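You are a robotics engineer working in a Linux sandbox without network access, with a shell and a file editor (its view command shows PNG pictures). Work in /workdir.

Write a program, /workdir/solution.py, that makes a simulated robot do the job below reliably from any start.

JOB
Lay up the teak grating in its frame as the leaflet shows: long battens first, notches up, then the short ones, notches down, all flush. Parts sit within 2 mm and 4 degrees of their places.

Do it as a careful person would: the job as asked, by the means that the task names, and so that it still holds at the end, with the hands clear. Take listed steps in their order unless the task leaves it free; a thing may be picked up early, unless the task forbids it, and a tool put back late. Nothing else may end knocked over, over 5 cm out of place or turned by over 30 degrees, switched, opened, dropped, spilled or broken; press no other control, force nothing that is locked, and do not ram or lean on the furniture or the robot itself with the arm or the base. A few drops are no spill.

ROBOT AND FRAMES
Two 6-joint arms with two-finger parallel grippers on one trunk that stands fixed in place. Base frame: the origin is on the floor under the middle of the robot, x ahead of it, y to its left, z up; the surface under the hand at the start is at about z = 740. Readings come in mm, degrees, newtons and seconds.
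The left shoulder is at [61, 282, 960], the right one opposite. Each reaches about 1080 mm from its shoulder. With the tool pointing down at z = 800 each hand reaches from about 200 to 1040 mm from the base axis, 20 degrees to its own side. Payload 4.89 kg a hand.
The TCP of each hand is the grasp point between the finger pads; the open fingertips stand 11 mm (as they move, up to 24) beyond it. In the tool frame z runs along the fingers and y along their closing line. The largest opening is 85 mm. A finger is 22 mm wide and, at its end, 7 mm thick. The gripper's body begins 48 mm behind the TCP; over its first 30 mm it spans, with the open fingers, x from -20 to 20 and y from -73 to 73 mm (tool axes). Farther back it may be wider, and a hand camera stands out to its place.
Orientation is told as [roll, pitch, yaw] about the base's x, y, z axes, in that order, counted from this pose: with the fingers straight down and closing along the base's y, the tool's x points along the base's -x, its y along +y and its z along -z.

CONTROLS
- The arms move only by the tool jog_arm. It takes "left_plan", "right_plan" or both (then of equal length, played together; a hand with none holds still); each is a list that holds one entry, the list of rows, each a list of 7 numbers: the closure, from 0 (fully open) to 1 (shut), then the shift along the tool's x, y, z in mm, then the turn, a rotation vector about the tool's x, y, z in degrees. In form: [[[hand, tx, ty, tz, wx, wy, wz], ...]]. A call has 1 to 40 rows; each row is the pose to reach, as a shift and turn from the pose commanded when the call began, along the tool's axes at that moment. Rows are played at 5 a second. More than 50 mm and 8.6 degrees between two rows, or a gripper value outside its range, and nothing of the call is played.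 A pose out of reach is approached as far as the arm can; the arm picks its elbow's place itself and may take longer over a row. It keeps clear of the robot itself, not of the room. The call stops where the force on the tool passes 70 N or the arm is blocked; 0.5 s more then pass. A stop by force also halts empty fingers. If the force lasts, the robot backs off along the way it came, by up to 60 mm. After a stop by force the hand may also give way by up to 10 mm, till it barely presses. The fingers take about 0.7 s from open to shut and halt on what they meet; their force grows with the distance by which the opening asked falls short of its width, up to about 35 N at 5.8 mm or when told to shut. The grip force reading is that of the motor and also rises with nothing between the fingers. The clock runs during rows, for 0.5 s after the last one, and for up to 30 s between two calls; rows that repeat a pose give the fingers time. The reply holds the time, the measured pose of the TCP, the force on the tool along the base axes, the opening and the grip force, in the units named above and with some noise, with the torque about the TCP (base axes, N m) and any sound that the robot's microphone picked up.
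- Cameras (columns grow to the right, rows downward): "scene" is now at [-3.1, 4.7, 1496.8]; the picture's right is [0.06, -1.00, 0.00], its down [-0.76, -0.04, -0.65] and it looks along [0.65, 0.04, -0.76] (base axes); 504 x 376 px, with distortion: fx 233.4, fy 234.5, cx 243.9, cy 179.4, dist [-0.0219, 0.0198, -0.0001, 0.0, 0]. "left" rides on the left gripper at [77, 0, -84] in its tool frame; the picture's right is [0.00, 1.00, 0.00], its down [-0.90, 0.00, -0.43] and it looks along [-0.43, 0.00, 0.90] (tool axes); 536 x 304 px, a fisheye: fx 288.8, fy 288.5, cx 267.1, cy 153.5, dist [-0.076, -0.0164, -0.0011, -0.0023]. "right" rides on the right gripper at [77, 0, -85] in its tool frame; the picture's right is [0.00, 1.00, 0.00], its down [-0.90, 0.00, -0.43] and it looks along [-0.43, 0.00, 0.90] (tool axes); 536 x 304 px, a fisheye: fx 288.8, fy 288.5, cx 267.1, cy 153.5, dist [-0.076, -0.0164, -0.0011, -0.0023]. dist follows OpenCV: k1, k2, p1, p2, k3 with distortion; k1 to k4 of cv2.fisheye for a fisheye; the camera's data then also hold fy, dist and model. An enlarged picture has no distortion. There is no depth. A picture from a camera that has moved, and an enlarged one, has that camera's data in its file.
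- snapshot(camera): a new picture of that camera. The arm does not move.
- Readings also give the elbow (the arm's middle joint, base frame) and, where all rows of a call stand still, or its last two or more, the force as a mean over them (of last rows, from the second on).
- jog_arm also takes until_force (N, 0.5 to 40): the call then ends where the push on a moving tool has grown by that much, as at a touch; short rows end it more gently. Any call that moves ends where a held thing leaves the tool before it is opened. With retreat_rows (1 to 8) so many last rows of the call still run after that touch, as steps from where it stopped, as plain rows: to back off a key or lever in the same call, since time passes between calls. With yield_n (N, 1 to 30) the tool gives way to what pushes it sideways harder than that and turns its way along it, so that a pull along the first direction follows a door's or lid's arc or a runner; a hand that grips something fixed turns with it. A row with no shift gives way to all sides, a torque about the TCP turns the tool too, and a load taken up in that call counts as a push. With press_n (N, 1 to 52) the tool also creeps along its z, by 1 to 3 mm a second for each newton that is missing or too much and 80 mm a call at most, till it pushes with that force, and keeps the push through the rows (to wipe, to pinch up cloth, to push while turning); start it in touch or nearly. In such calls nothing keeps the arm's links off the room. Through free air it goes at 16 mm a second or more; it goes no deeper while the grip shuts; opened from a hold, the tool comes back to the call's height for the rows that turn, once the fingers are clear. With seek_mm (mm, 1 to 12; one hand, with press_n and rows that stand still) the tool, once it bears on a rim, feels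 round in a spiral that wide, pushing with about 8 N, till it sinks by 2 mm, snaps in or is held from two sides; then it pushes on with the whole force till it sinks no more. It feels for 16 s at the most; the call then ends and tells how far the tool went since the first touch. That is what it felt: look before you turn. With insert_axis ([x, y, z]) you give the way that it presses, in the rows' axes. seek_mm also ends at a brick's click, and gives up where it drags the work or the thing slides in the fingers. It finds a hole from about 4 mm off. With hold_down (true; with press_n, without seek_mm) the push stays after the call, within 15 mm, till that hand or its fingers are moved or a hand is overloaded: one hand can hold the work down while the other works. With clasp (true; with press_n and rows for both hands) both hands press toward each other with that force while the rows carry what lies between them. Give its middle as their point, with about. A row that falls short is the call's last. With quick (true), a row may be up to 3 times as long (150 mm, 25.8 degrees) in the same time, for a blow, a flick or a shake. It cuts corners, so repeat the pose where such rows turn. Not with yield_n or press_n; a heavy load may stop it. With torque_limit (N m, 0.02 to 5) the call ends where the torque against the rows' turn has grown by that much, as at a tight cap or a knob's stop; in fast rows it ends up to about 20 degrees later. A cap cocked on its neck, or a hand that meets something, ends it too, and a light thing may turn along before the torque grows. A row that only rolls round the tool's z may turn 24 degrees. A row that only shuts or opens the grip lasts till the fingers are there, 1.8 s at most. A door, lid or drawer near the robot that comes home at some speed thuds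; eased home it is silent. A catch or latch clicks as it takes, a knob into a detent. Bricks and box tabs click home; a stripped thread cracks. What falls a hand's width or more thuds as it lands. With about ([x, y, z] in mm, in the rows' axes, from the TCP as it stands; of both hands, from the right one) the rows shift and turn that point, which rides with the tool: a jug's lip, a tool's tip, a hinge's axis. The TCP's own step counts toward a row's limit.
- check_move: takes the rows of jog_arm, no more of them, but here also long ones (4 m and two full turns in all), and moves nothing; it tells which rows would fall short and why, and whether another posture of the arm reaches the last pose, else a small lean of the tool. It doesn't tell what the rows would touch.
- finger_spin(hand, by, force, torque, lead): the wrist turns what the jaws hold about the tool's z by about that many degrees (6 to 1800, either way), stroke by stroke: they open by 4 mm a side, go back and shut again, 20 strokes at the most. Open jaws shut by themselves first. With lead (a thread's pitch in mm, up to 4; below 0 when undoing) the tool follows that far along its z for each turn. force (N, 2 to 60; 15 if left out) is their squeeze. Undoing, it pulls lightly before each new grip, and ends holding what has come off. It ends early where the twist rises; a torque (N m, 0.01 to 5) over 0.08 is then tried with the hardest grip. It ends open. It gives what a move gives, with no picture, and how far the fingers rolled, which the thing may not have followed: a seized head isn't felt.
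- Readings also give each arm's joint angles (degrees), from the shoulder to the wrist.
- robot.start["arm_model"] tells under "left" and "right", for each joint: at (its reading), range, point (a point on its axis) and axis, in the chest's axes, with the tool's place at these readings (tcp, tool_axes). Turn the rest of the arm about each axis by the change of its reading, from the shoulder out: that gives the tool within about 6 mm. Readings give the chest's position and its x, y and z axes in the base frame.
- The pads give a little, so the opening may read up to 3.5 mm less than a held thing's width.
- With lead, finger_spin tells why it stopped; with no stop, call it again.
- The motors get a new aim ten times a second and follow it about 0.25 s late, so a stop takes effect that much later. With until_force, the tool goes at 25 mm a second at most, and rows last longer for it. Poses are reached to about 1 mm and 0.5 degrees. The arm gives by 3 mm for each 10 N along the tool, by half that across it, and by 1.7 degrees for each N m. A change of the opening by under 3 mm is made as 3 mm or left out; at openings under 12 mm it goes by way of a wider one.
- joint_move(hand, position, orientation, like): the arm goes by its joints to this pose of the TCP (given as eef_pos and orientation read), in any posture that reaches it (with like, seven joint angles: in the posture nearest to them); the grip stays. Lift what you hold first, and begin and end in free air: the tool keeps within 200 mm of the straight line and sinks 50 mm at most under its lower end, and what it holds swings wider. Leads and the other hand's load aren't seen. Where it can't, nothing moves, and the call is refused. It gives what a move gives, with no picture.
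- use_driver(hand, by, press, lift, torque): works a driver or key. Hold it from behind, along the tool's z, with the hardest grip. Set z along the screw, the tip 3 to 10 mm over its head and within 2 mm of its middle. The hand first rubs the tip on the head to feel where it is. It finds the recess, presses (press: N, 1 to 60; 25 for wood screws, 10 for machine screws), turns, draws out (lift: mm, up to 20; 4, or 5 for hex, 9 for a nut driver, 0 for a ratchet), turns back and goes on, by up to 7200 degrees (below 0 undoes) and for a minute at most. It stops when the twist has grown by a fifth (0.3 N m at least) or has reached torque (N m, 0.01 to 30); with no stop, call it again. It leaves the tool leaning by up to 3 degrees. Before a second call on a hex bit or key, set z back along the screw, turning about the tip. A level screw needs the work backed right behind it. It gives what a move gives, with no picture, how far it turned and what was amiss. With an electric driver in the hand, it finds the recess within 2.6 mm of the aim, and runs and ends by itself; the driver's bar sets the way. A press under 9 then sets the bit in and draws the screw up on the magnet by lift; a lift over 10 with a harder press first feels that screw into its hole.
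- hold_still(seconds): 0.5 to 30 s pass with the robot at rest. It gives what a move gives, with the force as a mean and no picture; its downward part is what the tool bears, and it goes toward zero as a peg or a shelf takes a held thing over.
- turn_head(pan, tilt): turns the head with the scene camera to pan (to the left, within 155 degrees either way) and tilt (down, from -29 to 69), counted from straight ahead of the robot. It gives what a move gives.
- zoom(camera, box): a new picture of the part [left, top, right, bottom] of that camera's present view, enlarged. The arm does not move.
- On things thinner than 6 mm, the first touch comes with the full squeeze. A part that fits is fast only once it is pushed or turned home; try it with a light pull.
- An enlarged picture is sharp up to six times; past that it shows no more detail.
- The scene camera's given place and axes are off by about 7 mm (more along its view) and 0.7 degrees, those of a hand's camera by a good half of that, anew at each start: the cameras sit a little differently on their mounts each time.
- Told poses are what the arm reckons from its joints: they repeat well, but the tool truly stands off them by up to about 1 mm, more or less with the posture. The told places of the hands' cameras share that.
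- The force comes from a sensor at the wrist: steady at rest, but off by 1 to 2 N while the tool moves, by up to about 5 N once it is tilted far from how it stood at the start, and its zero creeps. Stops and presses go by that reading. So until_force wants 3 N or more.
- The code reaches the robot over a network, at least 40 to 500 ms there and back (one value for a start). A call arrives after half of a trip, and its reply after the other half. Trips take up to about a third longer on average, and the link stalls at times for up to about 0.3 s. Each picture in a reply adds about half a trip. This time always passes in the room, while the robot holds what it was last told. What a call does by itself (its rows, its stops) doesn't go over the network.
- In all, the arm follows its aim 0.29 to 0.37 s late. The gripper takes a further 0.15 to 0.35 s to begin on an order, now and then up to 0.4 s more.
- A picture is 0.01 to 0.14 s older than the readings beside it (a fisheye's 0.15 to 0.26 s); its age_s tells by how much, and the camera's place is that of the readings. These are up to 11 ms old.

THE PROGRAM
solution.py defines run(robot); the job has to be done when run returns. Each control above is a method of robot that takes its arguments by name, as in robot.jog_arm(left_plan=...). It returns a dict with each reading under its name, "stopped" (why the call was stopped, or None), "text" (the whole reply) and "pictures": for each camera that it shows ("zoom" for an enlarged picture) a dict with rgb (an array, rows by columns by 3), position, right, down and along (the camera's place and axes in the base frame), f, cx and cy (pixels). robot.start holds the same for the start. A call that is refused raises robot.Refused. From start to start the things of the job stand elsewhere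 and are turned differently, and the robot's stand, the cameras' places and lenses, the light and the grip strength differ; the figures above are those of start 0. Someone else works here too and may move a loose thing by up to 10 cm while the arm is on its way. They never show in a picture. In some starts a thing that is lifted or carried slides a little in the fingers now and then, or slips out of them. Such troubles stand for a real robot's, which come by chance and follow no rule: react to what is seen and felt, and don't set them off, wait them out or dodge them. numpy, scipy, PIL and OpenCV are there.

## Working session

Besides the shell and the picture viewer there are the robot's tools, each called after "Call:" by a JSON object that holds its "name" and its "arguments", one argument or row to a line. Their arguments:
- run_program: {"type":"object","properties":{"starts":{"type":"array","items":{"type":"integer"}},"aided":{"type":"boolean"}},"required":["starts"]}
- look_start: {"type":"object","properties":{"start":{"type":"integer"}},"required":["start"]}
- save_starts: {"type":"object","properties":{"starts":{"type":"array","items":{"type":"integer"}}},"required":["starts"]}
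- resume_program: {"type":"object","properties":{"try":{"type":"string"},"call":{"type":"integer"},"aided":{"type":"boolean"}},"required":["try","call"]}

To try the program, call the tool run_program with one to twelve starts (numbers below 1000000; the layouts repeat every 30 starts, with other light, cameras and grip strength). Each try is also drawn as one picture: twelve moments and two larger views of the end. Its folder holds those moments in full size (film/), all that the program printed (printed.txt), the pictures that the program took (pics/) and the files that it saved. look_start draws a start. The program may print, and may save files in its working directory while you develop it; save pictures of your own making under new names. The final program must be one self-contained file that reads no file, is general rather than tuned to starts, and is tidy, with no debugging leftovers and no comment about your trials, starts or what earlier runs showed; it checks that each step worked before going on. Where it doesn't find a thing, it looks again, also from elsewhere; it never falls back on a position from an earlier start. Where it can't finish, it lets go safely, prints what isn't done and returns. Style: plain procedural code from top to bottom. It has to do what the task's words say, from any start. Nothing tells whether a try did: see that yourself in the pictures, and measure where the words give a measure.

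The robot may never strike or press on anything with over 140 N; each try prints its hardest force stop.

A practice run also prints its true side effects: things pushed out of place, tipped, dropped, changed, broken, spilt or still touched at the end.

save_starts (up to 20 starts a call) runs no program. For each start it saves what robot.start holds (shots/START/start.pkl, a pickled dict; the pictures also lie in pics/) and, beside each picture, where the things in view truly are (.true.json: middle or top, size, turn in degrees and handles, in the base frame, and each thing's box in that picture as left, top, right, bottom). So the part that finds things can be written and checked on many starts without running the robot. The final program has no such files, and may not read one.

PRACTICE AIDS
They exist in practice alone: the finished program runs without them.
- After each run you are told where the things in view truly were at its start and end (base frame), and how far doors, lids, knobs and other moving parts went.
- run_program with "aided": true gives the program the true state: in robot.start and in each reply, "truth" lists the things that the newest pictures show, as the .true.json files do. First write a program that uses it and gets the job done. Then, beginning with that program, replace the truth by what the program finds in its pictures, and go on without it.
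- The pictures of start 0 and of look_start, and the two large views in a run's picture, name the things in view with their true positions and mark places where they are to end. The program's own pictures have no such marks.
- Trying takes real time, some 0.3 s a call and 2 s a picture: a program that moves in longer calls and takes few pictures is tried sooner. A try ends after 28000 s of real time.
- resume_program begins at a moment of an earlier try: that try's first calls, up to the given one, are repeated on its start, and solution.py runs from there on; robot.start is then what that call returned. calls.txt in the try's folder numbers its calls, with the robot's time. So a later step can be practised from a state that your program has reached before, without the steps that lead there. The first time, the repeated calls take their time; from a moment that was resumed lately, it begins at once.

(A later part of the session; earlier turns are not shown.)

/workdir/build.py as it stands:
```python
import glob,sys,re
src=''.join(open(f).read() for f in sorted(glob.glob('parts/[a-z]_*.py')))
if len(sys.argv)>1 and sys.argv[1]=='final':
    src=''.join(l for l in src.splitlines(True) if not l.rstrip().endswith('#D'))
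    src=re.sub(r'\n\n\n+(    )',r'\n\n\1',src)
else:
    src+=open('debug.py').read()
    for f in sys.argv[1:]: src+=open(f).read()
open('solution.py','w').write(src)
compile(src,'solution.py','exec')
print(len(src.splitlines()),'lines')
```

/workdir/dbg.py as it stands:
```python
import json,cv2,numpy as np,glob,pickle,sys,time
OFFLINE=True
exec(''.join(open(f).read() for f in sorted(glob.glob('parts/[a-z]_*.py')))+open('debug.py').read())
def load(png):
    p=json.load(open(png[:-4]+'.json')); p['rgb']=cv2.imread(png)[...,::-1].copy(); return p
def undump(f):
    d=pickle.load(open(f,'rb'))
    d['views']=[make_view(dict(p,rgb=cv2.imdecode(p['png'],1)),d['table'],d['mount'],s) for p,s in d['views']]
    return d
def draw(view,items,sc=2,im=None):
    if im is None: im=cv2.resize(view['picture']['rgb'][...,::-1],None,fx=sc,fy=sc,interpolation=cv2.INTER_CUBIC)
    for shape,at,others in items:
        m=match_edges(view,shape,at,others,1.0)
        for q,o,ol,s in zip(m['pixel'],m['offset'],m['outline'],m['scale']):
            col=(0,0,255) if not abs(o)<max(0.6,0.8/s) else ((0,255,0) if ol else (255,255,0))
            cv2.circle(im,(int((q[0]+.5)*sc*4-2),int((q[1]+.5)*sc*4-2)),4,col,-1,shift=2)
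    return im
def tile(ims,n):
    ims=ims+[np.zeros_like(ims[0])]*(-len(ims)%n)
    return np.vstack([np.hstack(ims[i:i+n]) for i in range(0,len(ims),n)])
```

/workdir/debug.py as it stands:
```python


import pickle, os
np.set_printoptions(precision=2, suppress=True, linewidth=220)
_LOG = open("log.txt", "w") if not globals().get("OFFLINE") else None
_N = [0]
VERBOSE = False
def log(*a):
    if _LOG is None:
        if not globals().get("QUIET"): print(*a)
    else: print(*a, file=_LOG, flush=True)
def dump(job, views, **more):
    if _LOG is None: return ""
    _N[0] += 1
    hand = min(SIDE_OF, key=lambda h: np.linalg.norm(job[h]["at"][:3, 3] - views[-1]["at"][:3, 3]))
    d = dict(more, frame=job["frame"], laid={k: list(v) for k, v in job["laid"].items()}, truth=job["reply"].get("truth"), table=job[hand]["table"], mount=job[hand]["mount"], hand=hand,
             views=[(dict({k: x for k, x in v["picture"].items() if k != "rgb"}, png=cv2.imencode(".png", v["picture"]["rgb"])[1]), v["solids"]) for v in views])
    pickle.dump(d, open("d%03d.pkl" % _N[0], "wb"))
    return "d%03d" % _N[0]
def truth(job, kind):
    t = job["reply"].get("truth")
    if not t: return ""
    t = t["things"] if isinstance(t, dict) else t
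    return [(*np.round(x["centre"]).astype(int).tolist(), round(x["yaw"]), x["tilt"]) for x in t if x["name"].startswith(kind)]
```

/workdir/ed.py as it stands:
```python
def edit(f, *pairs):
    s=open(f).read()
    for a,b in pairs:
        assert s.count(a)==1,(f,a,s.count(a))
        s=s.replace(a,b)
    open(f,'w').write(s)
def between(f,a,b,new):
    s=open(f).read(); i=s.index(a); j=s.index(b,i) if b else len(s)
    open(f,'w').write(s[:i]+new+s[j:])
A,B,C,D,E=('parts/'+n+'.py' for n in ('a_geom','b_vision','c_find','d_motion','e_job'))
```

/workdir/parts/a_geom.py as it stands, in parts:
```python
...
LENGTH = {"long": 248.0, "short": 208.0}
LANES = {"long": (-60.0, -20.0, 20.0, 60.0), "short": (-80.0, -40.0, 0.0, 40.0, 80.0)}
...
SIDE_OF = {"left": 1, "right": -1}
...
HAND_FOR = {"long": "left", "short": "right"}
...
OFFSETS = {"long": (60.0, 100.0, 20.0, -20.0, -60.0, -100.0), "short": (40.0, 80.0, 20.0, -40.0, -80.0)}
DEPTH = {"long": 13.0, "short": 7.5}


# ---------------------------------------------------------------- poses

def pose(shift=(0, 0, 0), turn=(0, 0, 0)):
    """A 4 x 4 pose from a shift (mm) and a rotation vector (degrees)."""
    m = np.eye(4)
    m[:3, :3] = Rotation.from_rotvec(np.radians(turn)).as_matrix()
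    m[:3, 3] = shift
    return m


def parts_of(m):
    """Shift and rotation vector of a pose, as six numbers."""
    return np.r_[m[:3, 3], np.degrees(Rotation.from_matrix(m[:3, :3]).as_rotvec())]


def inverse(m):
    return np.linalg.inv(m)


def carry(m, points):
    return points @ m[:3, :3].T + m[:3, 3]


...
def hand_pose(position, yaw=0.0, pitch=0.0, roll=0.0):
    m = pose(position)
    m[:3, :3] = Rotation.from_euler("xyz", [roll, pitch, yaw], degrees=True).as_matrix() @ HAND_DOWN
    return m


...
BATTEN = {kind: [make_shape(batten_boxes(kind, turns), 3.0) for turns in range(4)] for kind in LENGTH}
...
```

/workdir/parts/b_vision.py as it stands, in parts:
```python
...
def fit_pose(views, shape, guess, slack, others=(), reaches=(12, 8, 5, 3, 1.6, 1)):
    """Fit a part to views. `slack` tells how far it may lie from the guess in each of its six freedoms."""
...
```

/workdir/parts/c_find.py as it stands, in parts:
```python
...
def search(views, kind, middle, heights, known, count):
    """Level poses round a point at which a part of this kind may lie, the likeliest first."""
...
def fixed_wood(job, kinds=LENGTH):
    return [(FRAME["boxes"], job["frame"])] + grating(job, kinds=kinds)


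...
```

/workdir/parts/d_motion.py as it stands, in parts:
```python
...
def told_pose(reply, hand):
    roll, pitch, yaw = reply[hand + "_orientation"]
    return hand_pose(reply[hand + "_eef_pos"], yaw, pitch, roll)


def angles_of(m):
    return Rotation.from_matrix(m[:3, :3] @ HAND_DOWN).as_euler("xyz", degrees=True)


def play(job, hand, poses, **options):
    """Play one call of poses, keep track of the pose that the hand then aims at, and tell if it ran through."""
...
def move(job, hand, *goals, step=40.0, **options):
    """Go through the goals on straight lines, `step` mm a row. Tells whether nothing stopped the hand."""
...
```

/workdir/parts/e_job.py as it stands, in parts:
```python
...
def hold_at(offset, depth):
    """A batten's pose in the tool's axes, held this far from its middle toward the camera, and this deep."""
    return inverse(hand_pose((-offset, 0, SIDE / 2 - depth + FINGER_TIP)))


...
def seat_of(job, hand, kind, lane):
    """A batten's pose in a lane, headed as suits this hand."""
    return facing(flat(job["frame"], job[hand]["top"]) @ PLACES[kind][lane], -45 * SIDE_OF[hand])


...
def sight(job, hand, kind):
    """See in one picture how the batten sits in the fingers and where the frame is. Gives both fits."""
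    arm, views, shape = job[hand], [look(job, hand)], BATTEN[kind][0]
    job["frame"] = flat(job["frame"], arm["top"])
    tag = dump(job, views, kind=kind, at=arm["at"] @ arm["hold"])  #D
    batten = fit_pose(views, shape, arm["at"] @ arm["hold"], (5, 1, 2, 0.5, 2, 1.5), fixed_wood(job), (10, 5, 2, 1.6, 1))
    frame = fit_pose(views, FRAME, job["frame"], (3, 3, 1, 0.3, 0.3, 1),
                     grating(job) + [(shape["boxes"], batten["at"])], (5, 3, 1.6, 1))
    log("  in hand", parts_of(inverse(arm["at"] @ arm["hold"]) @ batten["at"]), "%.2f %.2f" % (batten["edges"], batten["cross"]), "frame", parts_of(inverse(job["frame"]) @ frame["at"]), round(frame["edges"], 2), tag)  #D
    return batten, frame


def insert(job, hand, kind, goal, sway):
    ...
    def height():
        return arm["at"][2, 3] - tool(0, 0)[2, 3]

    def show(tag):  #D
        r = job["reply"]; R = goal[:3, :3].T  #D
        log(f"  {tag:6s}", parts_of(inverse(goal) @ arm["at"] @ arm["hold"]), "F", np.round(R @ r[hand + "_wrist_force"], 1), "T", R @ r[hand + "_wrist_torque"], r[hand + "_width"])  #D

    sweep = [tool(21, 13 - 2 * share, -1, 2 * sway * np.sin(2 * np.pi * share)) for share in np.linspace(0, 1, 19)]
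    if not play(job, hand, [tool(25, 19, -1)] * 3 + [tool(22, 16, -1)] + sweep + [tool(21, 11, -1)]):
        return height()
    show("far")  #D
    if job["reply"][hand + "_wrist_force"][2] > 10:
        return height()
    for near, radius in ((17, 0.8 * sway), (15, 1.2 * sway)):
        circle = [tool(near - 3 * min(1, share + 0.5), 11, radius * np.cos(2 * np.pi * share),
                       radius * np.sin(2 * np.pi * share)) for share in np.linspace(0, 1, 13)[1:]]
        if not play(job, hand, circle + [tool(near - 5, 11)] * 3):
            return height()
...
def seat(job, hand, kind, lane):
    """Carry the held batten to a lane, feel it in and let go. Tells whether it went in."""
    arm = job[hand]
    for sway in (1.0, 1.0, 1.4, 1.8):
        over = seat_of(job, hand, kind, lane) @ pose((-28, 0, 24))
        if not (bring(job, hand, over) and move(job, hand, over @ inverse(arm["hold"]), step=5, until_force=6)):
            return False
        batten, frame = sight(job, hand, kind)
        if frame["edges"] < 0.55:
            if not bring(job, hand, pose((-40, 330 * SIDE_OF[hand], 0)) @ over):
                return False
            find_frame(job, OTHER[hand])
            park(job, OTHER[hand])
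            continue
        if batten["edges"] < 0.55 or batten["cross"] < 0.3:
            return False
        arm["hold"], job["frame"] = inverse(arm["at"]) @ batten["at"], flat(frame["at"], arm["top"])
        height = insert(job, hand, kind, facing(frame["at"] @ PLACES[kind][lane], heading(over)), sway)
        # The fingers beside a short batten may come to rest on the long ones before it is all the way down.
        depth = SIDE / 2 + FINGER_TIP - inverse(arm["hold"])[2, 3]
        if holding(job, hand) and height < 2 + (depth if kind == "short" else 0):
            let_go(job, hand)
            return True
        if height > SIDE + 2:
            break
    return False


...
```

Call:
{"name": "resume_program", "arguments": {
  "try": "012_start67",
  "call": 59,
  "aided": true
}}

```text
start 67: the program ran to its end; ended at 121 s after 11 calls; force stops 0; side effects: grating long1 is still touched; picture: runs/016_start67/film.png
truly, at the start (base frame, mm): grating frame middle [705.0, -50.0, 754.0], turned -90.0 degrees; long batten middle [580.0, 293.0, 748.0], turned -71.0 degrees; long batten middle [686.0, 292.0, 748.0], turned -91.0 degrees; long batten middle [737.0, 337.0, 748.0], turned -94.0 degrees; long batten middle [812.0, 370.0, 748.0], turned -86.0 degrees; short batten middle [764.0, -273.0, 748.0], turned -2.0 degrees; short batten middle [719.0, -325.0, 748.0], turned -2.0 degrees; short batten middle [714.0, -366.0, 748.0], turned 3.0 degrees; short batten middle [684.0, -442.0, 748.0], turned -15.0 degrees; short batten middle [728.0, -512.0, 748.0], turned 178.0 degrees; leaflet middle [971.0, 250.0, 873.0], turned 90.0 degrees; leaflet middle [992.0, -391.0, 873.0], turned -92.0 degrees
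truly, at the end (base frame, mm): grating frame middle [721.0, -86.0, 754.0], turned -90.0 degrees; long batten middle [580.0, 293.0, 748.0], turned -71.0 degrees; long batten middle [661.0, -85.0, 774.0], turned -90.0 degrees; long batten middle [737.0, 337.0, 748.0], turned -94.0 degrees; long batten middle [812.0, 370.0, 748.0], turned -86.0 degrees; short batten middle [764.0, -273.0, 748.0], turned -2.0 degrees; short batten middle [719.0, -325.0, 748.0], turned -2.0 degrees; short batten middle [714.0, -366.0, 748.0], turned 3.0 degrees; short batten middle [684.0, -442.0, 748.0], turned -15.0 degrees; short batten middle [728.0, -512.0, 748.0], turned 178.0 degrees; leaflet middle [971.0, 250.0, 873.0], turned 90.0 degrees; winch pawl middle [1095.0, 16.0, 750.0], turned -90.0 degrees; leaflet middle [992.0, -391.0, 873.0], turned -92.0 degrees
0 3 [-0.85  0.57 22.03 -0.08  1.25  0.12] [-0.4, 0.3, -0.6] [720.78 -86.52 764.48  -0.02  -0.   -90.14] 0.9196675900277008
     grating frame [721.0, -86.0, 754.0] -90.0 0 [743.0, 765.0]
     long batten [662.0, -85.0, 779.0] -90.0 2 [767.0, 790.0]
3 5 [-0.38  0.47 18.33 -0.08  1.35  0.12] [-0.3, 0.2, 1.5] [720.64 -86.58 764.58   0.02   0.03 -90.13] 0.9220055710306406
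     grating frame [721.0, -86.0, 754.0] -90.0 0 [743.0, 765.0]
     long batten [662.0, -85.0, 776.0] -90.0 1 [765.0, 786.0]
5 10 [-1.49  1.96 17.12 -0.08  1.65 -0.08] [0.2, 0.5, 1.2] [721.01 -86.59 764.77   0.12   0.12 -90.11] 0.8920454545454546
     grating frame [721.0, -86.0, 754.0] -90.0 0 [743.0, 765.0]
     long batten [664.0, -85.0, 775.0] -90.0 1 [765.0, 785.0]
10 18 [-1.08 -1.94 15.78 -0.08  2.45 -0.08] [0.2, 0.3, -0.6] [720.83 -86.61 764.45   0.08   0.07 -90.12] 0.9267605633802817
     grating frame [721.0, -86.0, 754.0] -90.0 0 [743.0, 765.0]
     long batten [660.0, -85.0, 774.0] -90.0 1 [763.0, 785.0]
18 24 [-0.78 -0.65 15.78 -0.07  2.45 -0.38] [-1.2, 0.1, -0.4] [720.88 -86.84 764.47   0.03  -0.   -90.05] 0.9070422535211268
     grating frame [721.0, -86.0, 754.0] -90.0 0 [743.0, 765.0]
     long batten [661.0, -85.0, 774.0] -90.0 1 [763.0, 785.0]
```

```bash
cd /workdir && cat > t12.py <<'EOF'
exec(open('dbg.py').read())
for f in sys.argv[1:]:
    d=undump(f'runs/{f}.pkl'); kind=d['kind']; views=d['views']; shape=BATTEN[kind][0]
    job={'frame':d['frame'],'laid':d['laid'],'loose':[]}
    tool=views[0]['solids'][0][1]; hold=inverse(tool)@d['at']
    print(f)
    for p in (-4,-2,0,2,4):
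        t0=time.time()
        b = fit_pose(views, shape, tool@pose((0,0,17))@pose(turn=(0,p,0))@pose((0,0,-17))@hold, (5, 1, 2, 0.5, 2, 1.5), fixed_wood(job), (10, 5, 2, 1.6, 1))
        print('  ',p,parts_of(inverse(d['at'])@b['at']),'%.2f %.2f %.0f'%(b['edges'],b['cross'],b['merit']),'%.2fs'%(time.time()-t0))
EOF
python t12.py 012_start67/d003 012_start67/d004 012_start67/d005 012_start67/d006 012_start67/d015 012_start83/d003 012_start83/d007 012_start83/d008 012_start65/d019; awk '$2>560 && $2<580' runs/012_start65/calls.txt;  awk '$2>72 && $2<84' runs/012_start67/calls.txt
```

```text
012_start67/d003
   -4 [-0.41  0.28  4.58  0.02 -2.03 -0.27] 0.76 0.54 40 0.02s
   -2 [-0.22  0.35  2.14  0.01 -0.65 -0.23] 0.78 0.57 43 0.02s
   0 [-0.13  0.26 -1.81 -0.02  1.81 -0.25] 0.92 0.93 67 0.01s
   2 [-0.17  0.29 -1.93 -0.02  2.   -0.22] 0.92 0.93 67 0.01s
   4 [-0.19  0.31 -1.99 -0.02  2.09 -0.2 ] 0.92 0.93 67 0.02s
012_start67/d004
   -4 [-0.4   0.03  4.85 -0.02 -1.77  0.29] 0.69 0.47 35 0.02s
   -2 [-0.29 -0.19 -0.17 -0.01  1.64  0.16] 0.77 0.65 50 0.02s
   0 [-0.29 -0.18 -0.47 -0.03  1.85  0.17] 0.79 0.68 51 0.02s
   2 [-0.52 -0.15 -3.13 -0.02  3.62  0.19] 0.90 0.93 62 0.02s
   4 [-0.51 -0.1  -3.18 -0.03  3.71  0.22] 0.92 0.93 64 0.02s
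012_start67/d005
   -4 [-0.38 -0.29  4.94  0.   -1.94  0.14] 0.70 0.43 34 0.02s
   -2 [-0.4  -0.35  2.97  0.02  0.03  0.15] 0.75 0.58 42 0.02s
   0 [-0.26 -0.4  -0.64 -0.02  1.87  0.13] 0.76 0.62 46 0.02s
   2 [-0.45 -0.23 -3.33  0.01  3.57  0.21] 0.96 0.97 70 0.02s
   4 [-0.49 -0.13 -3.34 -0.    3.67  0.27] 0.96 0.97 70 0.02s
012_start67/d006
   -4 [-1.67 -0.26  4.28  0.01 -1.84 -0.35] 0.68 0.53 38 0.02s
   -2 [-1.86 -0.26  4.12 -0.01 -0.77 -0.38] 0.75 0.69 46 0.02s
   0 [-1.65 -0.19 -0.02 -0.02  1.25 -0.35] 0.65 0.46 36 0.02s
   2 [-1.67 -0.11 -4.05 -0.    3.52 -0.32] 0.77 0.65 54 0.02s
   4 [-1.82  0.08 -5.5  -0.01  4.42 -0.22] 0.77 0.70 52 0.02s
012_start67/d015
   -4 [-0.94  0.03  5.06  0.05 -1.65 -0.13] 0.78 0.61 42 0.02s
   -2 [-0.8   0.    2.85  0.04 -0.36 -0.17] 0.78 0.62 43 0.02s
   0 [-0.68  0.02 -2.18  0.    2.65 -0.14] 0.93 0.95 68 0.02s
   2 [-0.69  0.04 -2.23  0.01  2.72 -0.14] 0.93 0.95 68 0.02s
   4 [-0.7   0.04 -2.27  0.01  2.79 -0.14] 0.92 0.93 67 0.02s
012_start83/d003
   -4 [-1.25  0.11  5.02 -0.02 -2.21 -0.43] 0.76 0.50 42 0.02s
   -2 [-0.94  0.26  1.23 -0.04  0.21 -0.32] 0.87 0.70 51 0.01s
   0 [-0.88  0.25 -2.43 -0.03  2.41 -0.32] 0.99 0.97 68 0.01s
   2 [-0.9   0.25 -2.49 -0.03  2.5  -0.32] 0.99 0.97 68 0.02s
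   4 [-0.91  0.25 -2.55 -0.04  2.58 -0.32] 0.99 0.97 68 0.02s
012_start83/d007
   -4 [ 1.35  0.12  4.2  -0.01 -4.19 -0.24] 0.81 0.61 45 0.02s
   -2 [ 1.71  0.07  1.36 -0.03 -2.45 -0.28] 0.71 0.37 36 0.02s
   0 [ 1.95 -0.14 -1.98 -0.04 -0.32 -0.42] 0.85 0.67 50 0.02s
   2 [ 1.84  0.15 -2.4  -0.03  1.35 -0.28] 0.74 0.47 41 0.02s
   4 [ 1.76  0.08 -3.96 -0.05  2.76 -0.34] 0.62 0.31 30 0.02s
012_start83/d008
   -4 [-1.94  0.08  4.14 -0.01 -2.2   0.21] 0.71 0.60 38 0.02s
   -2 [-1.78 -0.02  2.19 -0.01 -0.47  0.09] 0.73 0.63 39 0.02s
   0 [-1.94  0.06 -0.84  0.    3.31 -0.03] 1.00 1.00 71 0.02s
   2 [-1.96  0.06 -0.92 -0.02  3.41 -0.03] 0.99 0.97 70 0.02s
   4 [-2.07  0.06 -2.2  -0.04  4.23 -0.03] 0.86 0.71 56 0.02s
012_start65/d019
   -4 [-1.47  0.25  3.69 -0.01 -2.47  0.04] 0.98 1.00 40 0.02s
   -2 [-1.29  0.25  2.01 -0.01 -1.1   0.04] 0.95 1.00 40 0.02s
   0 [-1.18  0.14  0.42 -0.01  0.21 -0.04] 1.00 1.00 44 0.02s
   2 [-1.09 -0.06 -1.42  0.    1.76 -0.19] 0.96 0.90 43 0.02s
   4 [-1.11 -0.2  -2.62 -0.01  2.41 -0.27] 0.96 0.90 43 0.02s
240 560.7 s jog_arm
241 563.7 s jog_arm
242 565.2 s jog_arm
243 567.5 s jog_arm
244 569.4 s jog_arm
245 571.5 s jog_arm
246 574.3 s jog_arm
247 577.0 s jog_arm
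248 579.8 s jog_arm
38 73.3 s jog_arm
39 73.5 s snapshot
40 76.6 s jog_arm
41 76.8 s snapshot
42 80.0 s jog_arm
43 80.2 s snapshot
44 82.5 s jog_arm
45 82.7 s snapshot
```

```bash
cd /workdir && cat > t12.py <<'EOF'
exec(open('dbg.py').read())
files=[f for f in sorted(glob.glob('runs/01[12]*/d*.pkl')) if (lambda d:'at' in d and 'around' not in d)(pickle.load(open(f,'rb')))]
for f in files:
    d=undump(f); kind=d['kind']; views=d['views']; shape=BATTEN[kind][0]
    job={'frame':d['frame'],'laid':d['laid'],'loose':[]}
    tool=views[0]['solids'][0][1]; hold=inverse(tool)@d['at']
    res=[]
    for p,x,z in product((0,-2,2,4,-4),(0,-3,3),(0,2,-2)):
        b = fit_pose(views, shape, tool@pose((x,0,17+z))@pose(turn=(0,p,0))@pose((0,0,-17))@hold, (5, 1, 2, 0.5, 2, 1.5), fixed_wood(job), (10, 5, 2, 1.6, 1) if x==0 else (3,2,1.6,1))
        res.append((b['merit'],b['edges'],b['cross'],parts_of(inverse(d['at'])@b['at'])[[0,2,4]],p,x,z))
    a=res[0]; b=max(res,key=lambda r:r[0]); c=max((r for r in res if r[5]==0 and r[6]==0),key=lambda r:r[0])
    print(f[5:-4],kind,*['%3.0f %.2f %.2f %s %s |'%(r[0],r[1],r[2],r[3],r[4:]) for r in (a,c,b) if r is a or r[0]>a[0]+2])
EOF
python t12.py
```

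```text
011_start62/d005 long  63 0.92 0.93 [-0.89  0.08  0.35] (0, 0, 0) |  67 0.92 0.97 [-0.85 -0.45  0.68] (2, 0, 0) |  68 0.95 0.97 [-0.84 -0.14  0.41] (0, 0, 2) |
011_start62/d009 long  61 0.94 0.85 [-0.11 -0.04  1.01] (0, 0, 0) |  61 0.94 0.85 [-0.11 -0.04  1.01] (0, 0, 0) |  64 1.00 1.00 [-0.14  0.42  0.64] (0, 0, -2) |
011_start62/d015 long  42 0.87 0.88 [-0.63 -0.24 -0.18] (0, 0, 0) |  42 0.87 0.88 [-0.63 -0.24 -0.18] (0, 0, 0) |  42 0.87 0.88 [-0.63 -0.24 -0.18] (0, 0, 0) |
011_start62/d019 long  62 0.92 0.93 [-0.61  0.61 -0.1 ] (0, 0, 0) |  64 0.93 0.96 [-0.59  0.81 -0.38] (-4, 0, 2) |
011_start62/d025 short  64 0.93 1.00 [ 0.25 -0.18  0.77] (0, 0, 0) |  68 0.95 1.00 [ 0.21 -2.41  2.17] (4, 0, 0) |  70 0.96 1.00 [ 0.26 -3.89  2.87] (4, 0, 2) |
011_start62/d027 short  62 0.90 0.80 [0.31 0.26 0.44] (0, 0, 0) |  67 0.95 0.80 [ 0.36 -1.45  1.87] (2, 0, 0) |  67 0.95 0.80 [ 0.36 -1.45  1.87] (2, 0, 0) |
011_start62/d033 short  51 0.93 0.70 [ 0.45 -0.56 -0.51] (0, 0, 0) |  54 0.93 0.60 [ 0.52 -7.68  3.78] (4, 0, 2) |
011_start62/d035 short  66 0.99 1.00 [-0.85  0.28  0.27] (0, 0, 0) |  72 0.99 1.00 [-0.75 -1.11  0.96] (0, 0, 2) |
011_start62/d040 short  58 0.95 1.00 [-1.02  0.58  0.31] (0, 0, 0) |  58 0.95 1.00 [-1.02  0.58  0.31] (0, 0, 0) |  67 0.97 1.00 [-0.96 -1.43  2.52] (4, 0, -2) |
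012_start65/d003 long  68 0.99 0.96 [ 0.26 -0.2  -0.3 ] (0, 0, 0) |  68 0.99 0.96 [ 0.26 -0.2  -0.3 ] (0, 0, 0) |  72 0.97 0.94 [ 0.41 -0.48  0.42] (0, -3, 0) |
012_start65/d005 long  66 0.96 0.93 [ 0.03 -1.53  0.11] (0, 0, 0) |  70 0.96 0.94 [ 0.04 -1.7   0.25] (2, 0, 0) |  70 0.96 0.94 [ 0.04 -1.7   0.25] (2, 0, 0) |
012_start65/d007 long  62 0.93 0.89 [ 0.64 -1.11 -0.18] (0, 0, 0) |  70 0.96 0.94 [ 0.64 -1.24 -0.02] (2, 0, 0) |  72 0.96 0.94 [ 0.66 -1.34  0.01] (2, 0, 2) |
012_start65/d009 long  64 0.96 0.96 [-0.82  0.44 -0.34] (0, 0, 0) |  64 0.96 0.96 [-0.82  0.44 -0.34] (0, 0, 0) |
012_start65/d013 short  60 0.95 1.00 [-0.19  0.28  0.15] (0, 0, 0) |  69 0.97 1.00 [-0.19 -2.42  2.14] (4, 0, 0) |  69 0.97 1.00 [-0.19 -2.42  2.14] (4, 0, 0) |
012_start65/d015 short  42 0.98 1.00 [-0.72  0.24 -0.08] (0, 0, 0) |  46 0.94 0.90 [-0.67 -2.87  2.51] (4, 0, 0) |  58 0.98 1.00 [-0.69 -0.6   1.15] (2, 3, -2) |
012_start65/d017 short  58 0.92 1.00 [-0.68  0.29  0.12] (0, 0, 0) |  64 0.93 1.00 [-0.67 -0.98  1.01] (2, 0, 0) |  64 0.93 1.00 [-0.67 -0.98  1.01] (2, 0, 0) |
012_start65/d019 short  44 1.00 1.00 [-1.18  0.42  0.21] (0, 0, 0) |  44 1.00 1.00 [-1.18  0.42  0.21] (0, 0, 0) |  47 1.00 1.00 [-1.16 -0.13  1.  ] (2, 3, -2) |
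012_start65/d021 short  54 0.89 1.00 [-0.12  0.3   0.44] (0, 0, 0) |  62 0.90 1.00 [-0.11 -2.65  2.6 ] (4, 0, 0) |  64 0.93 1.00 [-0.01 -2.6   2.27] (2, -3, 2) |
012_start67/d003 long  67 0.92 0.93 [-0.13 -1.81  1.81] (0, 0, 0) |  67 0.92 0.93 [-0.13 -1.81  1.81] (0, 0, 0) |  67 0.92 0.93 [-0.13 -1.81  1.81] (0, 0, 0) |
012_start67/d004 long  51 0.79 0.68 [-0.29 -0.47  1.85] (0, 0, 0) |  64 0.92 0.93 [-0.51 -3.18  3.71] (4, 0, 0) |  67 0.95 0.97 [-0.49 -3.21  3.72] (4, 0, 2) |
012_start67/d005 long  46 0.76 0.62 [-0.26 -0.64  1.87] (0, 0, 0) |  70 0.96 0.97 [-0.45 -3.33  3.57] (2, 0, 0) |  72 0.99 1.00 [-0.42 -3.41  3.63] (4, -3, 2) |
012_start67/d006 long  36 0.65 0.46 [-1.65 -0.02  1.25] (0, 0, 0) |  54 0.77 0.65 [-1.67 -4.05  3.52] (2, 0, 0) |  66 0.89 0.88 [-2.12 -6.51  5.83] (4, 0, 2) |
012_start67/d009 long  64 0.98 1.00 [-0.16 -0.74  0.17] (0, 0, 0) |  70 0.99 1.00 [-0.13 -0.96  0.4 ] (2, 0, 0) |  70 0.99 1.00 [-0.13 -0.96  0.4 ] (2, 0, 0) |
012_start67/d011 long  68 0.99 1.00 [ 0.59 -0.6  -0.05] (0, 0, 0) |
012_start67/d013 long  62 0.92 0.91 [-0.14  0.2   0.28] (0, 0, 0) |  62 0.92 0.91 [-0.14  0.2   0.28] (0, 0, 0) |  62 0.92 0.91 [-0.14  0.2   0.28] (0, 0, 0) |
012_start67/d015 long  68 0.93 0.95 [-0.68 -2.18  2.65] (0, 0, 0) |  68 0.93 0.95 [-0.68 -2.18  2.65] (0, 0, 0) |  68 0.93 0.95 [-0.68 -2.18  2.65] (0, 0, 0) |
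012_start67/d019 short  56 0.97 1.00 [-0.66  0.45  0.52] (0, 0, 0) |  61 0.97 1.00 [-0.98  3.52 -2.1 ] (-4, 0, 0) |  62 0.95 0.80 [-0.56 -3.59  3.28] (4, 0, 2) |
012_start67/d023 short  60 0.95 1.00 [0.59 0.16 0.16] (0, 0, 0) |
012_start67/d025 short  62 0.97 1.00 [-0.28 -0.02  0.02] (0, 0, 0) |  62 0.97 1.00 [-0.28 -0.02  0.02] (0, 0, 0) |  62 0.97 1.00 [-0.28 -0.02  0.02] (0, 0, 0) |
012_start67/d029 short  59 0.94 1.00 [-0.61  0.34  0.5 ] (0, 0, 0) |  62 0.97 1.00 [-0.54 -1.17  1.73] (2, 0, 0) |  63 0.97 1.00 [-0.54 -0.8   1.21] (0, 0, 2) |
012_start67/d031 short  56 0.97 1.00 [-0.64  0.14  0.24] (0, 0, 0) |  58 0.98 1.00 [-0.5  -3.11  2.79] (4, 0, 0) |  58 0.98 1.00 [-0.5  -3.11  2.79] (4, 0, 0) |
012_start76/d003 long  78 0.94 0.85 [ 0.26  0.18 -0.41] (0, 0, 0) |  78 0.94 0.85 [ 0.26  0.18 -0.41] (0, 0, 0) |  78 0.94 0.85 [ 0.26  0.18 -0.41] (0, 0, 0) |
012_start76/d005 long  81 0.98 0.92 [ 0.31 -0.67  0.17] (0, 0, 0) |  81 0.98 0.92 [ 0.31 -0.67  0.17] (0, 0, 0) |  81 0.98 0.92 [ 0.31 -0.67  0.17] (0, 0, 0) |
012_start76/d009 long  58 0.92 0.81 [-0.09  0.38 -0.03] (0, 0, 0) |  63 0.92 0.78 [-0.11  1.04 -0.53] (-2, 0, 0) |  65 0.92 0.78 [-0.12  0.84 -0.33] (0, 0, -2) |
012_start76/d011 long  68 0.95 0.85 [-0.3  -0.16 -0.19] (0, 0, 0) |  79 0.95 0.85 [-0.35  0.65 -0.61] (0, 0, -2) |
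012_start76/d015 short  38 0.93 1.00 [-0.4   0.25  0.22] (0, 0, 0) |  42 0.98 1.00 [-0.22 -3.06  2.98] (4, 0, 0) |  42 0.98 1.00 [-0.22 -3.06  2.98] (4, 0, 0) |
012_start76/d017 short  38 0.93 1.00 [-0.06  0.07 -0.15] (0, 0, 0) |  40 0.95 1.00 [ 0.18 -4.7   3.45] (4, 0, 2) |
012_start76/d019 short  36 0.93 1.00 [ 0.3   0.2  -0.08] (0, 0, 0) |  40 0.98 1.00 [ 0.44 -1.81  1.96] (4, 0, -2) |
012_start76/d021 short  40 0.98 1.00 [ 0.91 -0.05 -0.12] (0, 0, 0) |  40 0.98 1.00 [ 0.91 -0.05 -0.12] (0, 0, 0) |
012_start76/d023 short  33 0.86 1.00 [ 0.63 -0.   -0.06] (0, 0, 0) |
012_start83/d003 long  68 0.99 0.97 [-0.88 -2.43  2.41] (0, 0, 0) |  68 0.99 0.97 [-0.88 -2.43  2.41] (0, 0, 0) |  68 0.99 0.97 [-0.88 -2.43  2.41] (0, 0, 0) |
012_start83/d007 long  50 0.85 0.67 [ 1.95 -1.98 -0.32] (0, 0, 0) |  50 0.85 0.67 [ 1.95 -1.98 -0.32] (0, 0, 0) |  58 0.94 0.86 [-0.33 -0.32 -0.21] (0, 3, 0) |
012_start83/d008 long  71 1.00 1.00 [-1.94 -0.84  3.31] (0, 0, 0) |  71 1.00 1.00 [-1.94 -0.84  3.31] (0, 0, 0) |  71 1.00 1.00 [-1.94 -0.84  3.31] (0, 0, 0) |
012_start83/d010 long  59 0.94 0.86 [ 0.05 -0.19 -0.29] (0, 0, 0) |  59 0.94 0.86 [ 0.05 -0.19 -0.29] (0, 0, 0) |  59 0.94 0.86 [ 0.05 -0.19 -0.29] (0, 0, 0) |
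012_start83/d012 long  58 0.95 0.89 [-0.21 -0.38 -0.37] (0, 0, 0) |  58 0.95 0.89 [-0.21 -0.38 -0.37] (0, 0, 0) |  58 0.95 0.89 [-0.21 -0.38 -0.37] (0, 0, 0) |
012_start83/d016 short  61 0.97 1.00 [-0.03 -0.26  0.1 ] (0, 0, 0) |  66 0.96 0.90 [ 0.04 -1.88  1.39] (2, 0, 0) |  66 0.96 0.90 [ 0.04 -1.88  1.39] (2, 0, 0) |
012_start83/d018 short  61 0.97 1.00 [-0.62 -0.36 -0.26] (0, 0, 0) |  64 0.93 1.00 [-0.6  -2.87  1.68] (4, 0, 0) |  66 0.96 1.00 [-0.51 -2.85  1.33] (2, 0, 2) |
012_start83/d020 short  58 0.94 1.00 [ 0.87 -0.34  0.11] (0, 0, 0) |  62 0.93 1.00 [ 0.94 -2.02  1.42] (2, 0, 0) |  64 0.96 1.00 [ 0.96 -1.54  0.73] (0, 0, 2) |
012_start83/d024 short  39 0.95 1.00 [-0.25  0.22  0.5 ] (0, 0, 0) |  53 0.93 1.00 [-0.16 -2.    2.48] (2, 0, 0) |  56 0.97 1.00 [-0.08 -1.93  2.16] (0, 0, 2) |
012_start83/d028 short  36 0.90 1.00 [-0.45  0.26  0.31] (0, 0, 0) |  40 0.89 0.80 [-0.3  -2.93  2.38] (2, 0, 2) |
```

```bash
cd /workdir && python - <<'EOF'
exec(open('ed.py').read())
edit(E,('''    batten = fit_pose(views, shape, arm["at"] @ arm["hold"], (5, 1, 2, 0.5, 2, 1.5), fixed_wood(job), (10, 5, 2, 1.6, 1))
''','''    fits = [fit_pose(views, shape, arm["at"] @ pose((slid, 0, 0), (0, droop, 0)) @ arm["hold"],
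                     (5, 1, 2, 0.5, 2, 1.5), fixed_wood(job), (10, 5, 2, 1.6, 1) if slid == 0 else (3, 2, 1.6, 1))
            for slid, droop in product((0, 2, -2, 5, -5), (0, 2, 4, 6, -2))]
    batten = max(fits, key=lambda fit: min(fit["edges"], 0.85) + min(fit["cross"], 0.8))
'''),
('''    if not play(job, hand, [tool(25, 19, -1)] * 3 + [tool(22, 16, -1)] + sweep + [tool(21, 11, -1)]):
''','''    way = [tool(35, 35, -SHOWN)] + [tool(35, 35, -1)] * 2 + [tool(28, 24, -1), tool(24, 18, -1), tool(22, 16, -1)]
    if not play(job, hand, way + sweep + [tool(21, 11, -1)]):
'''),
('pose((-28, 0, 24))','pose((-SHOWN, 0, 24))'))
edit(A,('DEPTH = {"long": 13.0, "short": 7.5}\n','DEPTH = {"long": 13.0, "short": 7.5}\n\n# How far, in mm, a held batten is drawn out from over its lane, for the camera to see its end.\nSHOWN = 28.0\n'))
EOF
cat > exp3.py <<'EOF'

def run(robot):
    print(robot.start["text"])
    job = {"robot": robot, "reply": robot.start}
    hand="right"
    at = told_pose(robot.start, hand)
    job[hand] = {"aim": at, "at": at, "opening": 0.0, "top": 765}
    goal=hand_pose((720.7+1.3,237.4,808),angles_of(at)[2])
    print(robot.check_move(right_plan=[[[1]+parts_of(inverse(at)@goal).tolist()]])["text"])
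    for i in range(4):
        move(job,hand,goal)
        print(job["reply"]["text"])
EOF
python build.py exp3.py
```

```text
1109 lines
```

Call:
{"name": "resume_program", "arguments": {
  "try": "012_start65",
  "call": 245
}}

```text
start 65: the program ran to its end; ended at 577 s after 5 calls; force stops 0; side effects: none; picture: runs/017_start65/film.png
truly, at the start (base frame, mm): grating frame middle [637.0, 162.0, 754.0], turned 176.0 degrees; long batten middle [583.0, 522.0, 748.0], turned -93.0 degrees; long batten middle [630.0, 495.0, 748.0], turned -95.0 degrees; long batten middle [683.0, 456.0, 748.0], turned -89.0 degrees; long batten middle [777.0, 558.0, 748.0], turned 82.0 degrees; short batten middle [585.0, -54.0, 748.0], turned -9.0 degrees; short batten middle [597.0, -112.0, 748.0], turned 4.0 degrees; short batten middle [626.0, -163.0, 748.0], turned -1.0 degrees; short batten middle [671.0, -210.0, 748.0], turned 4.0 degrees; short batten middle [646.0, -342.0, 748.0], turned 127.0 degrees
truly, at the end (base frame, mm): grating frame middle [638.0, 164.0, 754.0], turned 176.0 degrees; long batten middle [639.0, 184.0, 757.0], turned -4.0 degrees; long batten middle [636.0, 144.0, 757.0], turned -4.0 degrees; long batten middle [633.0, 104.0, 757.0], turned -4.0 degrees; long batten middle [642.0, 224.0, 757.0], turned 176.0 degrees; short batten middle [558.0, 169.0, 757.0], turned 86.0 degrees; short batten middle [598.0, 166.0, 757.0], turned 86.0 degrees; short batten middle [638.0, 164.0, 757.0], turned 86.0 degrees; short batten middle [678.0, 161.0, 757.0], turned 86.0 degrees; short batten middle [717.0, 158.0, 757.0], turned -94.0 degrees; leaflet middle [921.0, 450.0, 873.0], turned 90.0 degrees; winch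 pawl middle [1045.0, 215.0, 750.0], turned -90.0 degrees; roller bearing middle [1155.0, 295.0, 751.0], turned 90.0 degrees
1]
right_eef_pos: [718.5, 226.9, 822.0]
right_orientation: [-0.5, -0.5, 86.1]
right_wrist_force: [-0.5, 0.6, 0.5]
right_wrist_torque: [-0.1, -0.05, 0.0]
right_width: 0.0
right_grasp_force: 23.2
right_joint angles: [36.1, 82.2, 0.0, 1.1, 84.0, 89.9, -49.9]
right_elbow: [396.0, -166.1, 1017.8]
right hand out of reach, approached as far as the arm can: row 1 (row 1: joint 3 at its end (1 is at the shoulder); short by 18.0 mm and 1.0 degrees)
right joints allow a turn about the tool's z of: [220.0, -120.0]
chest position: [0.1, 0.1, 959.8]
chest axes: [[1.0, 0.0, -0.0001], [0.0, 1.0, -0.0001], [0.0001, 0.0001, 1.0]]
head pan, tilt: [9.1, 48.4]
time: 575.6
left_eef_pos: [527.6, 563.3, 1045.0]
left_orientation: [0.0, 0.2, 0.0]
left_wrist_force: [0.0, 0.4, 0.0]
left_wrist_torque: [-0.05, -0.02, 0.01]
left_width: 0.0
left_grasp_force: 22.0
left_joint angles: [-32.9, -1.2, 0.0, 105.6, 104.3, 90.1, -32.9]
left_elbow: [57.1, 409.0, 1385.1]
right_eef_pos: [718.2, 227.7, 818.9]
right_orientation: [-0.5, -0.5, 86.1]
right_wrist_force: [-0.1, 0.8, 0.8]
right_wrist_torque: [-0.11, 0.0, 0.02]
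right_width: 0.0
right_grasp_force: 23.2
right_joint angles: [36.2, 82.4, 0.0, 1.1, 84.2, 89.9, -49.9]
right_elbow: [396.0, -165.8, 1016.0]
right hand out of reach, approached as far as the arm can: row 1 (row 1: joint 3 at its end (1 is at the shoulder); short by 15.0 mm and 1.0 degrees)
right joints allow a turn about the tool's z of: [220.0, -120.0]
chest position: [0.0, 0.0, 959.8]
chest axes: [[1.0, 0.0, 0.0], [0.0, 1.0, 0.0], [0.0, 0.0, 1.0]]
head pan, tilt: [9.1, 48.4]
time: 576.8
left_eef_pos: [527.6, 563.3, 1045.0]
left_orientation: [0.0, 0.2, 0.0]
left_wrist_force: [-0.2, 0.1, -0.1]
left_wrist_torque: [0.0, -0.05, 0.01]
left_width: 0.0
left_grasp_force: 21.9
left_joint angles: [-32.9, -1.2, 0.0, 105.6, 104.3, 90.1, -32.9]
left_elbow: [57.1, 409.0, 1385.1]
right_eef_pos: [718.0, 228.3, 816.9]
right_orientation: [-0.5, -0.5, 86.1]
right_wrist_force: [0.1, 0.8, 1.2]
right_wrist_torque: [-0.12, 0.01, 0.02]
right_width: 0.0
right_grasp_force: 23.9
right_joint angles: [36.2, 82.6, 0.0, 1.1, 84.4, 89.9, -49.8]
right_elbow: [396.2, -164.9, 1014.8]
right hand out of reach, approached as far as the arm can: row 1 (row 1: joint 3 at its end (1 is at the shoulder); short by 13.0 mm and 1.0 degrees)
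right joints allow a turn about the tool's z of: [220.0, -120.0]
chest position: [0.0, 0.0, 959.8]
chest axes: [[1.0, 0.0, 0.0], [0.0, 1.0, 0.0], [0.0, 0.0, 1.0]]
head pan, tilt: [9.1, 48.4]
```

```bash
cd /workdir && head -30 runs/017_start65/printed.txt | cut -c1-250; python - <<'EOF'
import pickle,numpy as np
s=pickle.load(open('shots/0/start.pkl','rb'))
for h in ('left','right'):
    m=s['arm_model'][h]
    print(h, m.keys() if isinstance(m,dict) else type(m))
    for k,v in m.items():
        if isinstance(v,list) and isinstance(v[0],dict):
            for j in v: print('  ',j)
        else: print('  ',k,v)
EOF
head -c 900 layouts.txt
```

```text
time: 571.5
left_eef_pos: [527.3, 563.6, 1045.0]
left_orientation: [0.0, 0.2, 0.0]
left_wrist_force: [0.1, -0.2, -0.1]
left_wrist_torque: [0.03, 0.01, 0.0]
left_width: 0.0
left_grasp_force: 21.7
left_joint angles: [-32.9, -1.2, 0.0, 105.6, 104.3, 90.1, -32.9]
left_elbow: [56.2, 408.9, 1385.0]
right_eef_pos: [720.7, 219.3, 839.5]
right_orientation: [-0.3, -0.3, 86.1]
right_wrist_force: [0.0, 0.9, 0.9]
right_wrist_torque: [-0.12, 0.0, -0.02]
right_width: 0.0
right_grasp_force: 23.3
right_joint angles: [35.7, 79.9, 0.0, 3.2, 83.6, 90.0, -50.4]
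right_elbow: [396.0, -170.0, 1033.9]
right hand out of reach, approached as far as the arm can: row 4 (row 4: joint 3 at its end (1 is at the shoulder); short by 18.0 mm and 0.0 degrees)
right joints allow a turn about the tool's z of: [220.0, -120.0]
chest position: [0.0, 0.0, 959.8]
chest axes: [[1.0, 0.0, 0.0], [0.0, 1.0, 0.0], [0.0, 0.0, 1.0]]
head pan, tilt: [9.1, 48.4]
right hand would fall short: row 1 (row 1: joint 3 at its end (1 is at the shoulder); short by 25.0 mm and 1.0 degrees; no clear posture reaches the last pose from here; it does with the tool turned by [-2.0, -30.0, 0.0] degrees about the base axes)
time: 573.1
left_eef_pos: [527.6, 563.3, 1045.0]
left_orientation: [0.0, 0.2, 0.0]
left_wrist_force: [-0.1, 0.4, 0.2]
left_wrist_torque: [-0.05, -0.02, 0.01]
left_width: 0.0
left_grasp_force: 21.6
left dict_keys(['at', 'range', 'point', 'axis', 'slides', 'tcp', 'tool_axes'])
   at [-0.41, 3.77, 0.0, 104.87, 108.66, 89.91, -0.48]
   range [[-170.0, 170.0], [-95.0, 112.0], [0.0, 0.0], [2.0, 164.0], [-66.0, 273.0], [-170.0, 170.0], [-175.0, 175.0]]
   point [[60.0, 420.0, 0.0], [61.0, 282.0, 0.0], [61.0, 282.0, 0.0], [88.0, 413.2, 424.1], [459.5, 415.9, 298.8], [460.4, 288.9, 298.8], [560.4, 289.4, 198.8]]
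   axis [[0.0, 0.0, -1.0], [-0.0072, 1.0, 0.0], [0.0, 0.0, 0.0], [-0.0072, 1.0, 0.0], [0.0072, -1.0, 0.0], [1.0, 0.0072, 0.0004], [-0.0004, 0.0016, 1.0]]
   slides [False, False, False, False, False, False, False]
   tcp [560.5, 289.2, 56.8]
   tool_axes [[-1.0, 0.0012, -0.0004], [0.0012, 1.0, -0.0016], [0.0004, -0.0016, -1.0]]
right dict_keys(['at', 'range', 'point', 'axis', 'slides', 'tcp', 'tool_axes'])
   at [5.52, 18.98, 0.0, 89.8, 108.77, 90.0, 5.58]
   range [[-170.0, 170.0], [-95.0, 112.0], [0.0, 0.0], [2.0, 164.0], [-66.0, 273.0], [-170.0, 170.0], [-175.0, 175.0]]
   point [[60.0, -420.0, 0.0], [46.7, -282.6, 0.0], [46.7, -282.6, 0.0], [196.9, -399.7, 401.9], [566.3, -364.0, 275.7], [554.1, -237.6, 275.7], [653.6, -228.0, 175.7]]
   axis [[0.0, 0.0, 1.0], [-0.0962, 0.9954, 0.0], [0.0, 0.0, 0.0], [-0.0962, 0.9954, 0.0], [0.0962, -0.9954, 0.0], [-0.9954, -0.0962, 0.0001], [-0.0001, 0.0, -1.0]]
   slides [False, False, False, False, False, False, False]
   tcp [653.6, -228.0, 33.7]
   tool_axes [[-1.0, 0.0009, 0.0001], [0.0009, 1.0, 0.0], [-0.0001, 0.0, -1.0]]
--- 0 [560.6, 288.9, 1016.9] [653.5, -228.1, 993.8] [-0.1, 0.0, -0.1] [0.0, 0.0, -0.1] [3.2, 49.3] [0.1, 0.1, 960.1] [  -3.1    4.7 1496.8] (376, 504, 3) (304, 536, 3) fisheye 288.8
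    grating frame [655.0, 100.0, 754.0] [276.0, 236.0, 22.0] -90.0 0 
    long batten [499.0, 426.0, 748.0] [248.0, 16.0, 16.0] -101.0 0 
    long batten [624.0, 402.0, 748.0] [248.0, 16.0, 16.0] -100.0 0 
    long batten [736.0, 454.0, 748.0] [248.0, 16.0, 16.0] -85.0 0 
    long batten [787.0, 421.0, 748.0] [248.0, 16.0, 16.0] 87.0 0 
    short batten [657.0, -97.0, 748.0] [208.0, 16.0, 16.0] -6.0 0 
    short batten [721.0, -161.0, 748.0] [208.0, 16.0, 16.0] 7.0 0 
    short batten [678.0, -216.0, 748.0] [208.0, 16.0, 16.0] 0.0 0 
    short batten [642.0, -303.0, 748.0] [208.0, 16.0, 16.0] -146.0 0 
    short batten [661.0, -434.0, 748.0] [208.0, 16.0, 16.0] 168.0 0 
    leaflet [957.0, -231.0, 873.0] [420
```

```bash
cd /workdir && cat > t13.py <<'EOF'
exec(open('dbg.py').read())
import re
def spare(hand,p):
    return np.hypot(np.sqrt(817**2-(p[2]+242-960)**2)+100,131)-np.hypot(p[0]-60,p[1]-420*SIDE_OF[hand])
for blk in open('layouts.txt').read().split('--- ')[1:]:
    n=blk.split()[0]
    m=re.search(r'grating frame \[([-\d.]+), ([-\d.]+),.*?\] \[.*?\] ([-\d.]+)',blk)
    x,y,yaw=map(float,m.groups())
    job={'frame':pose((x,y,765),(0,0,yaw)),'left':{'top':765},'right':{'top':765}}
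    out=[]
    for kind in LENGTH:
        h=HAND_FOR[kind]
        s=min(spare(h,(seat_of(job,h,kind,l)@inverse(hold_at(OFFSETS[kind][0],10)))[:3,3]+(0,0,45)) for l in range(len(LANES[kind])))
        p=min(spare(h,carry(seat_of(job,h,kind,l),np.array([[e*(LENGTH[kind]/2-24),0,50]]))[0]) for l in range(len(LANES[kind])) for e in (1,-1))
        out+=[round(s),round(p)]
    print(n,(x,y,yaw),'long seat/press',out[:2],'short',out[2:])
EOF
python t13.py
```

```text
0 (655.0, 100.0, -90.0) long seat/press [215, 143] short [102, 18]
1 (611.0, -1.0, -90.0) long seat/press [210, 119] short [205, 117]
2 (625.0, -21.0, 94.0) long seat/press [193, 93] short [215, 119]
3 (605.0, 150.0, -90.0) long seat/press [279, 212] short [96, 20]
4 (511.0, 47.0, -88.0) long seat/press [323, 224] short [238, 159]
5 (637.0, 162.0, 176.0) long seat/press [318, 175] short [74, -11]
6 (607.0, 29.0, 93.0) long seat/press [232, 139] short [191, 102]
7 (705.0, -50.0, -90.0) long seat/press [104, 15] short [165, 68]
8 (705.0, 50.0, -90.0) long seat/press [149, 74] short [102, 11]
9 (505.0, 50.0, -90.0) long seat/press [327, 232] short [236, 161]
10 (550.0, -36.0, -94.0) long seat/press [236, 142] short [267, 186]
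11 (568.0, 108.0, 85.0) long seat/press [291, 224] short [145, 76]
12 (655.0, 0.0, -90.0) long seat/press [172, 85] short [172, 81]
13 (605.0, 50.0, -90.0) long seat/press [240, 155] short [173, 89]
14 (508.0, 75.0, 88.0) long seat/press [334, 247] short [212, 141]
15 (705.0, 22.0, 99.0) long seat/press [150, 52] short [134, 32]
16 (543.0, 129.0, 0.0) long seat/press [370, 241] short [160, 77]
17 (555.0, 100.0, -90.0) long seat/press [307, 225] short [166, 90]
18 (713.0, 49.0, -90.0) long seat/press [142, 67] short [97, 6]
19 (569.0, 44.0, -98.0) long seat/press [257, 186] short [190, 120]
20 (605.0, 0.0, -90.0) long seat/press [215, 124] short [209, 121]
21 (605.0, 0.0, -90.0) long seat/press [215, 124] short [209, 121]
22 (705.0, 100.0, -90.0) long seat/press [168, 101] short [67, -20]
23 (547.0, 111.0, -169.0) long seat/press [339, 230] short [154, 89]
24 (605.0, 150.0, -90.0) long seat/press [279, 212] short [96, 20]
25 (655.0, 50.0, -90.0) long seat/press [195, 115] short [138, 51]
26 (555.0, 50.0, -90.0) long seat/press [284, 194] short [206, 126]
27 (649.0, 151.0, -91.0) long seat/press [236, 176] short [66, -12]
28 (705.0, 0.0, -90.0) long seat/press [128, 45] short [135, 41]
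29 (657.0, 151.0, -89.0) long seat/press [231, 167] short [64, -18]
```

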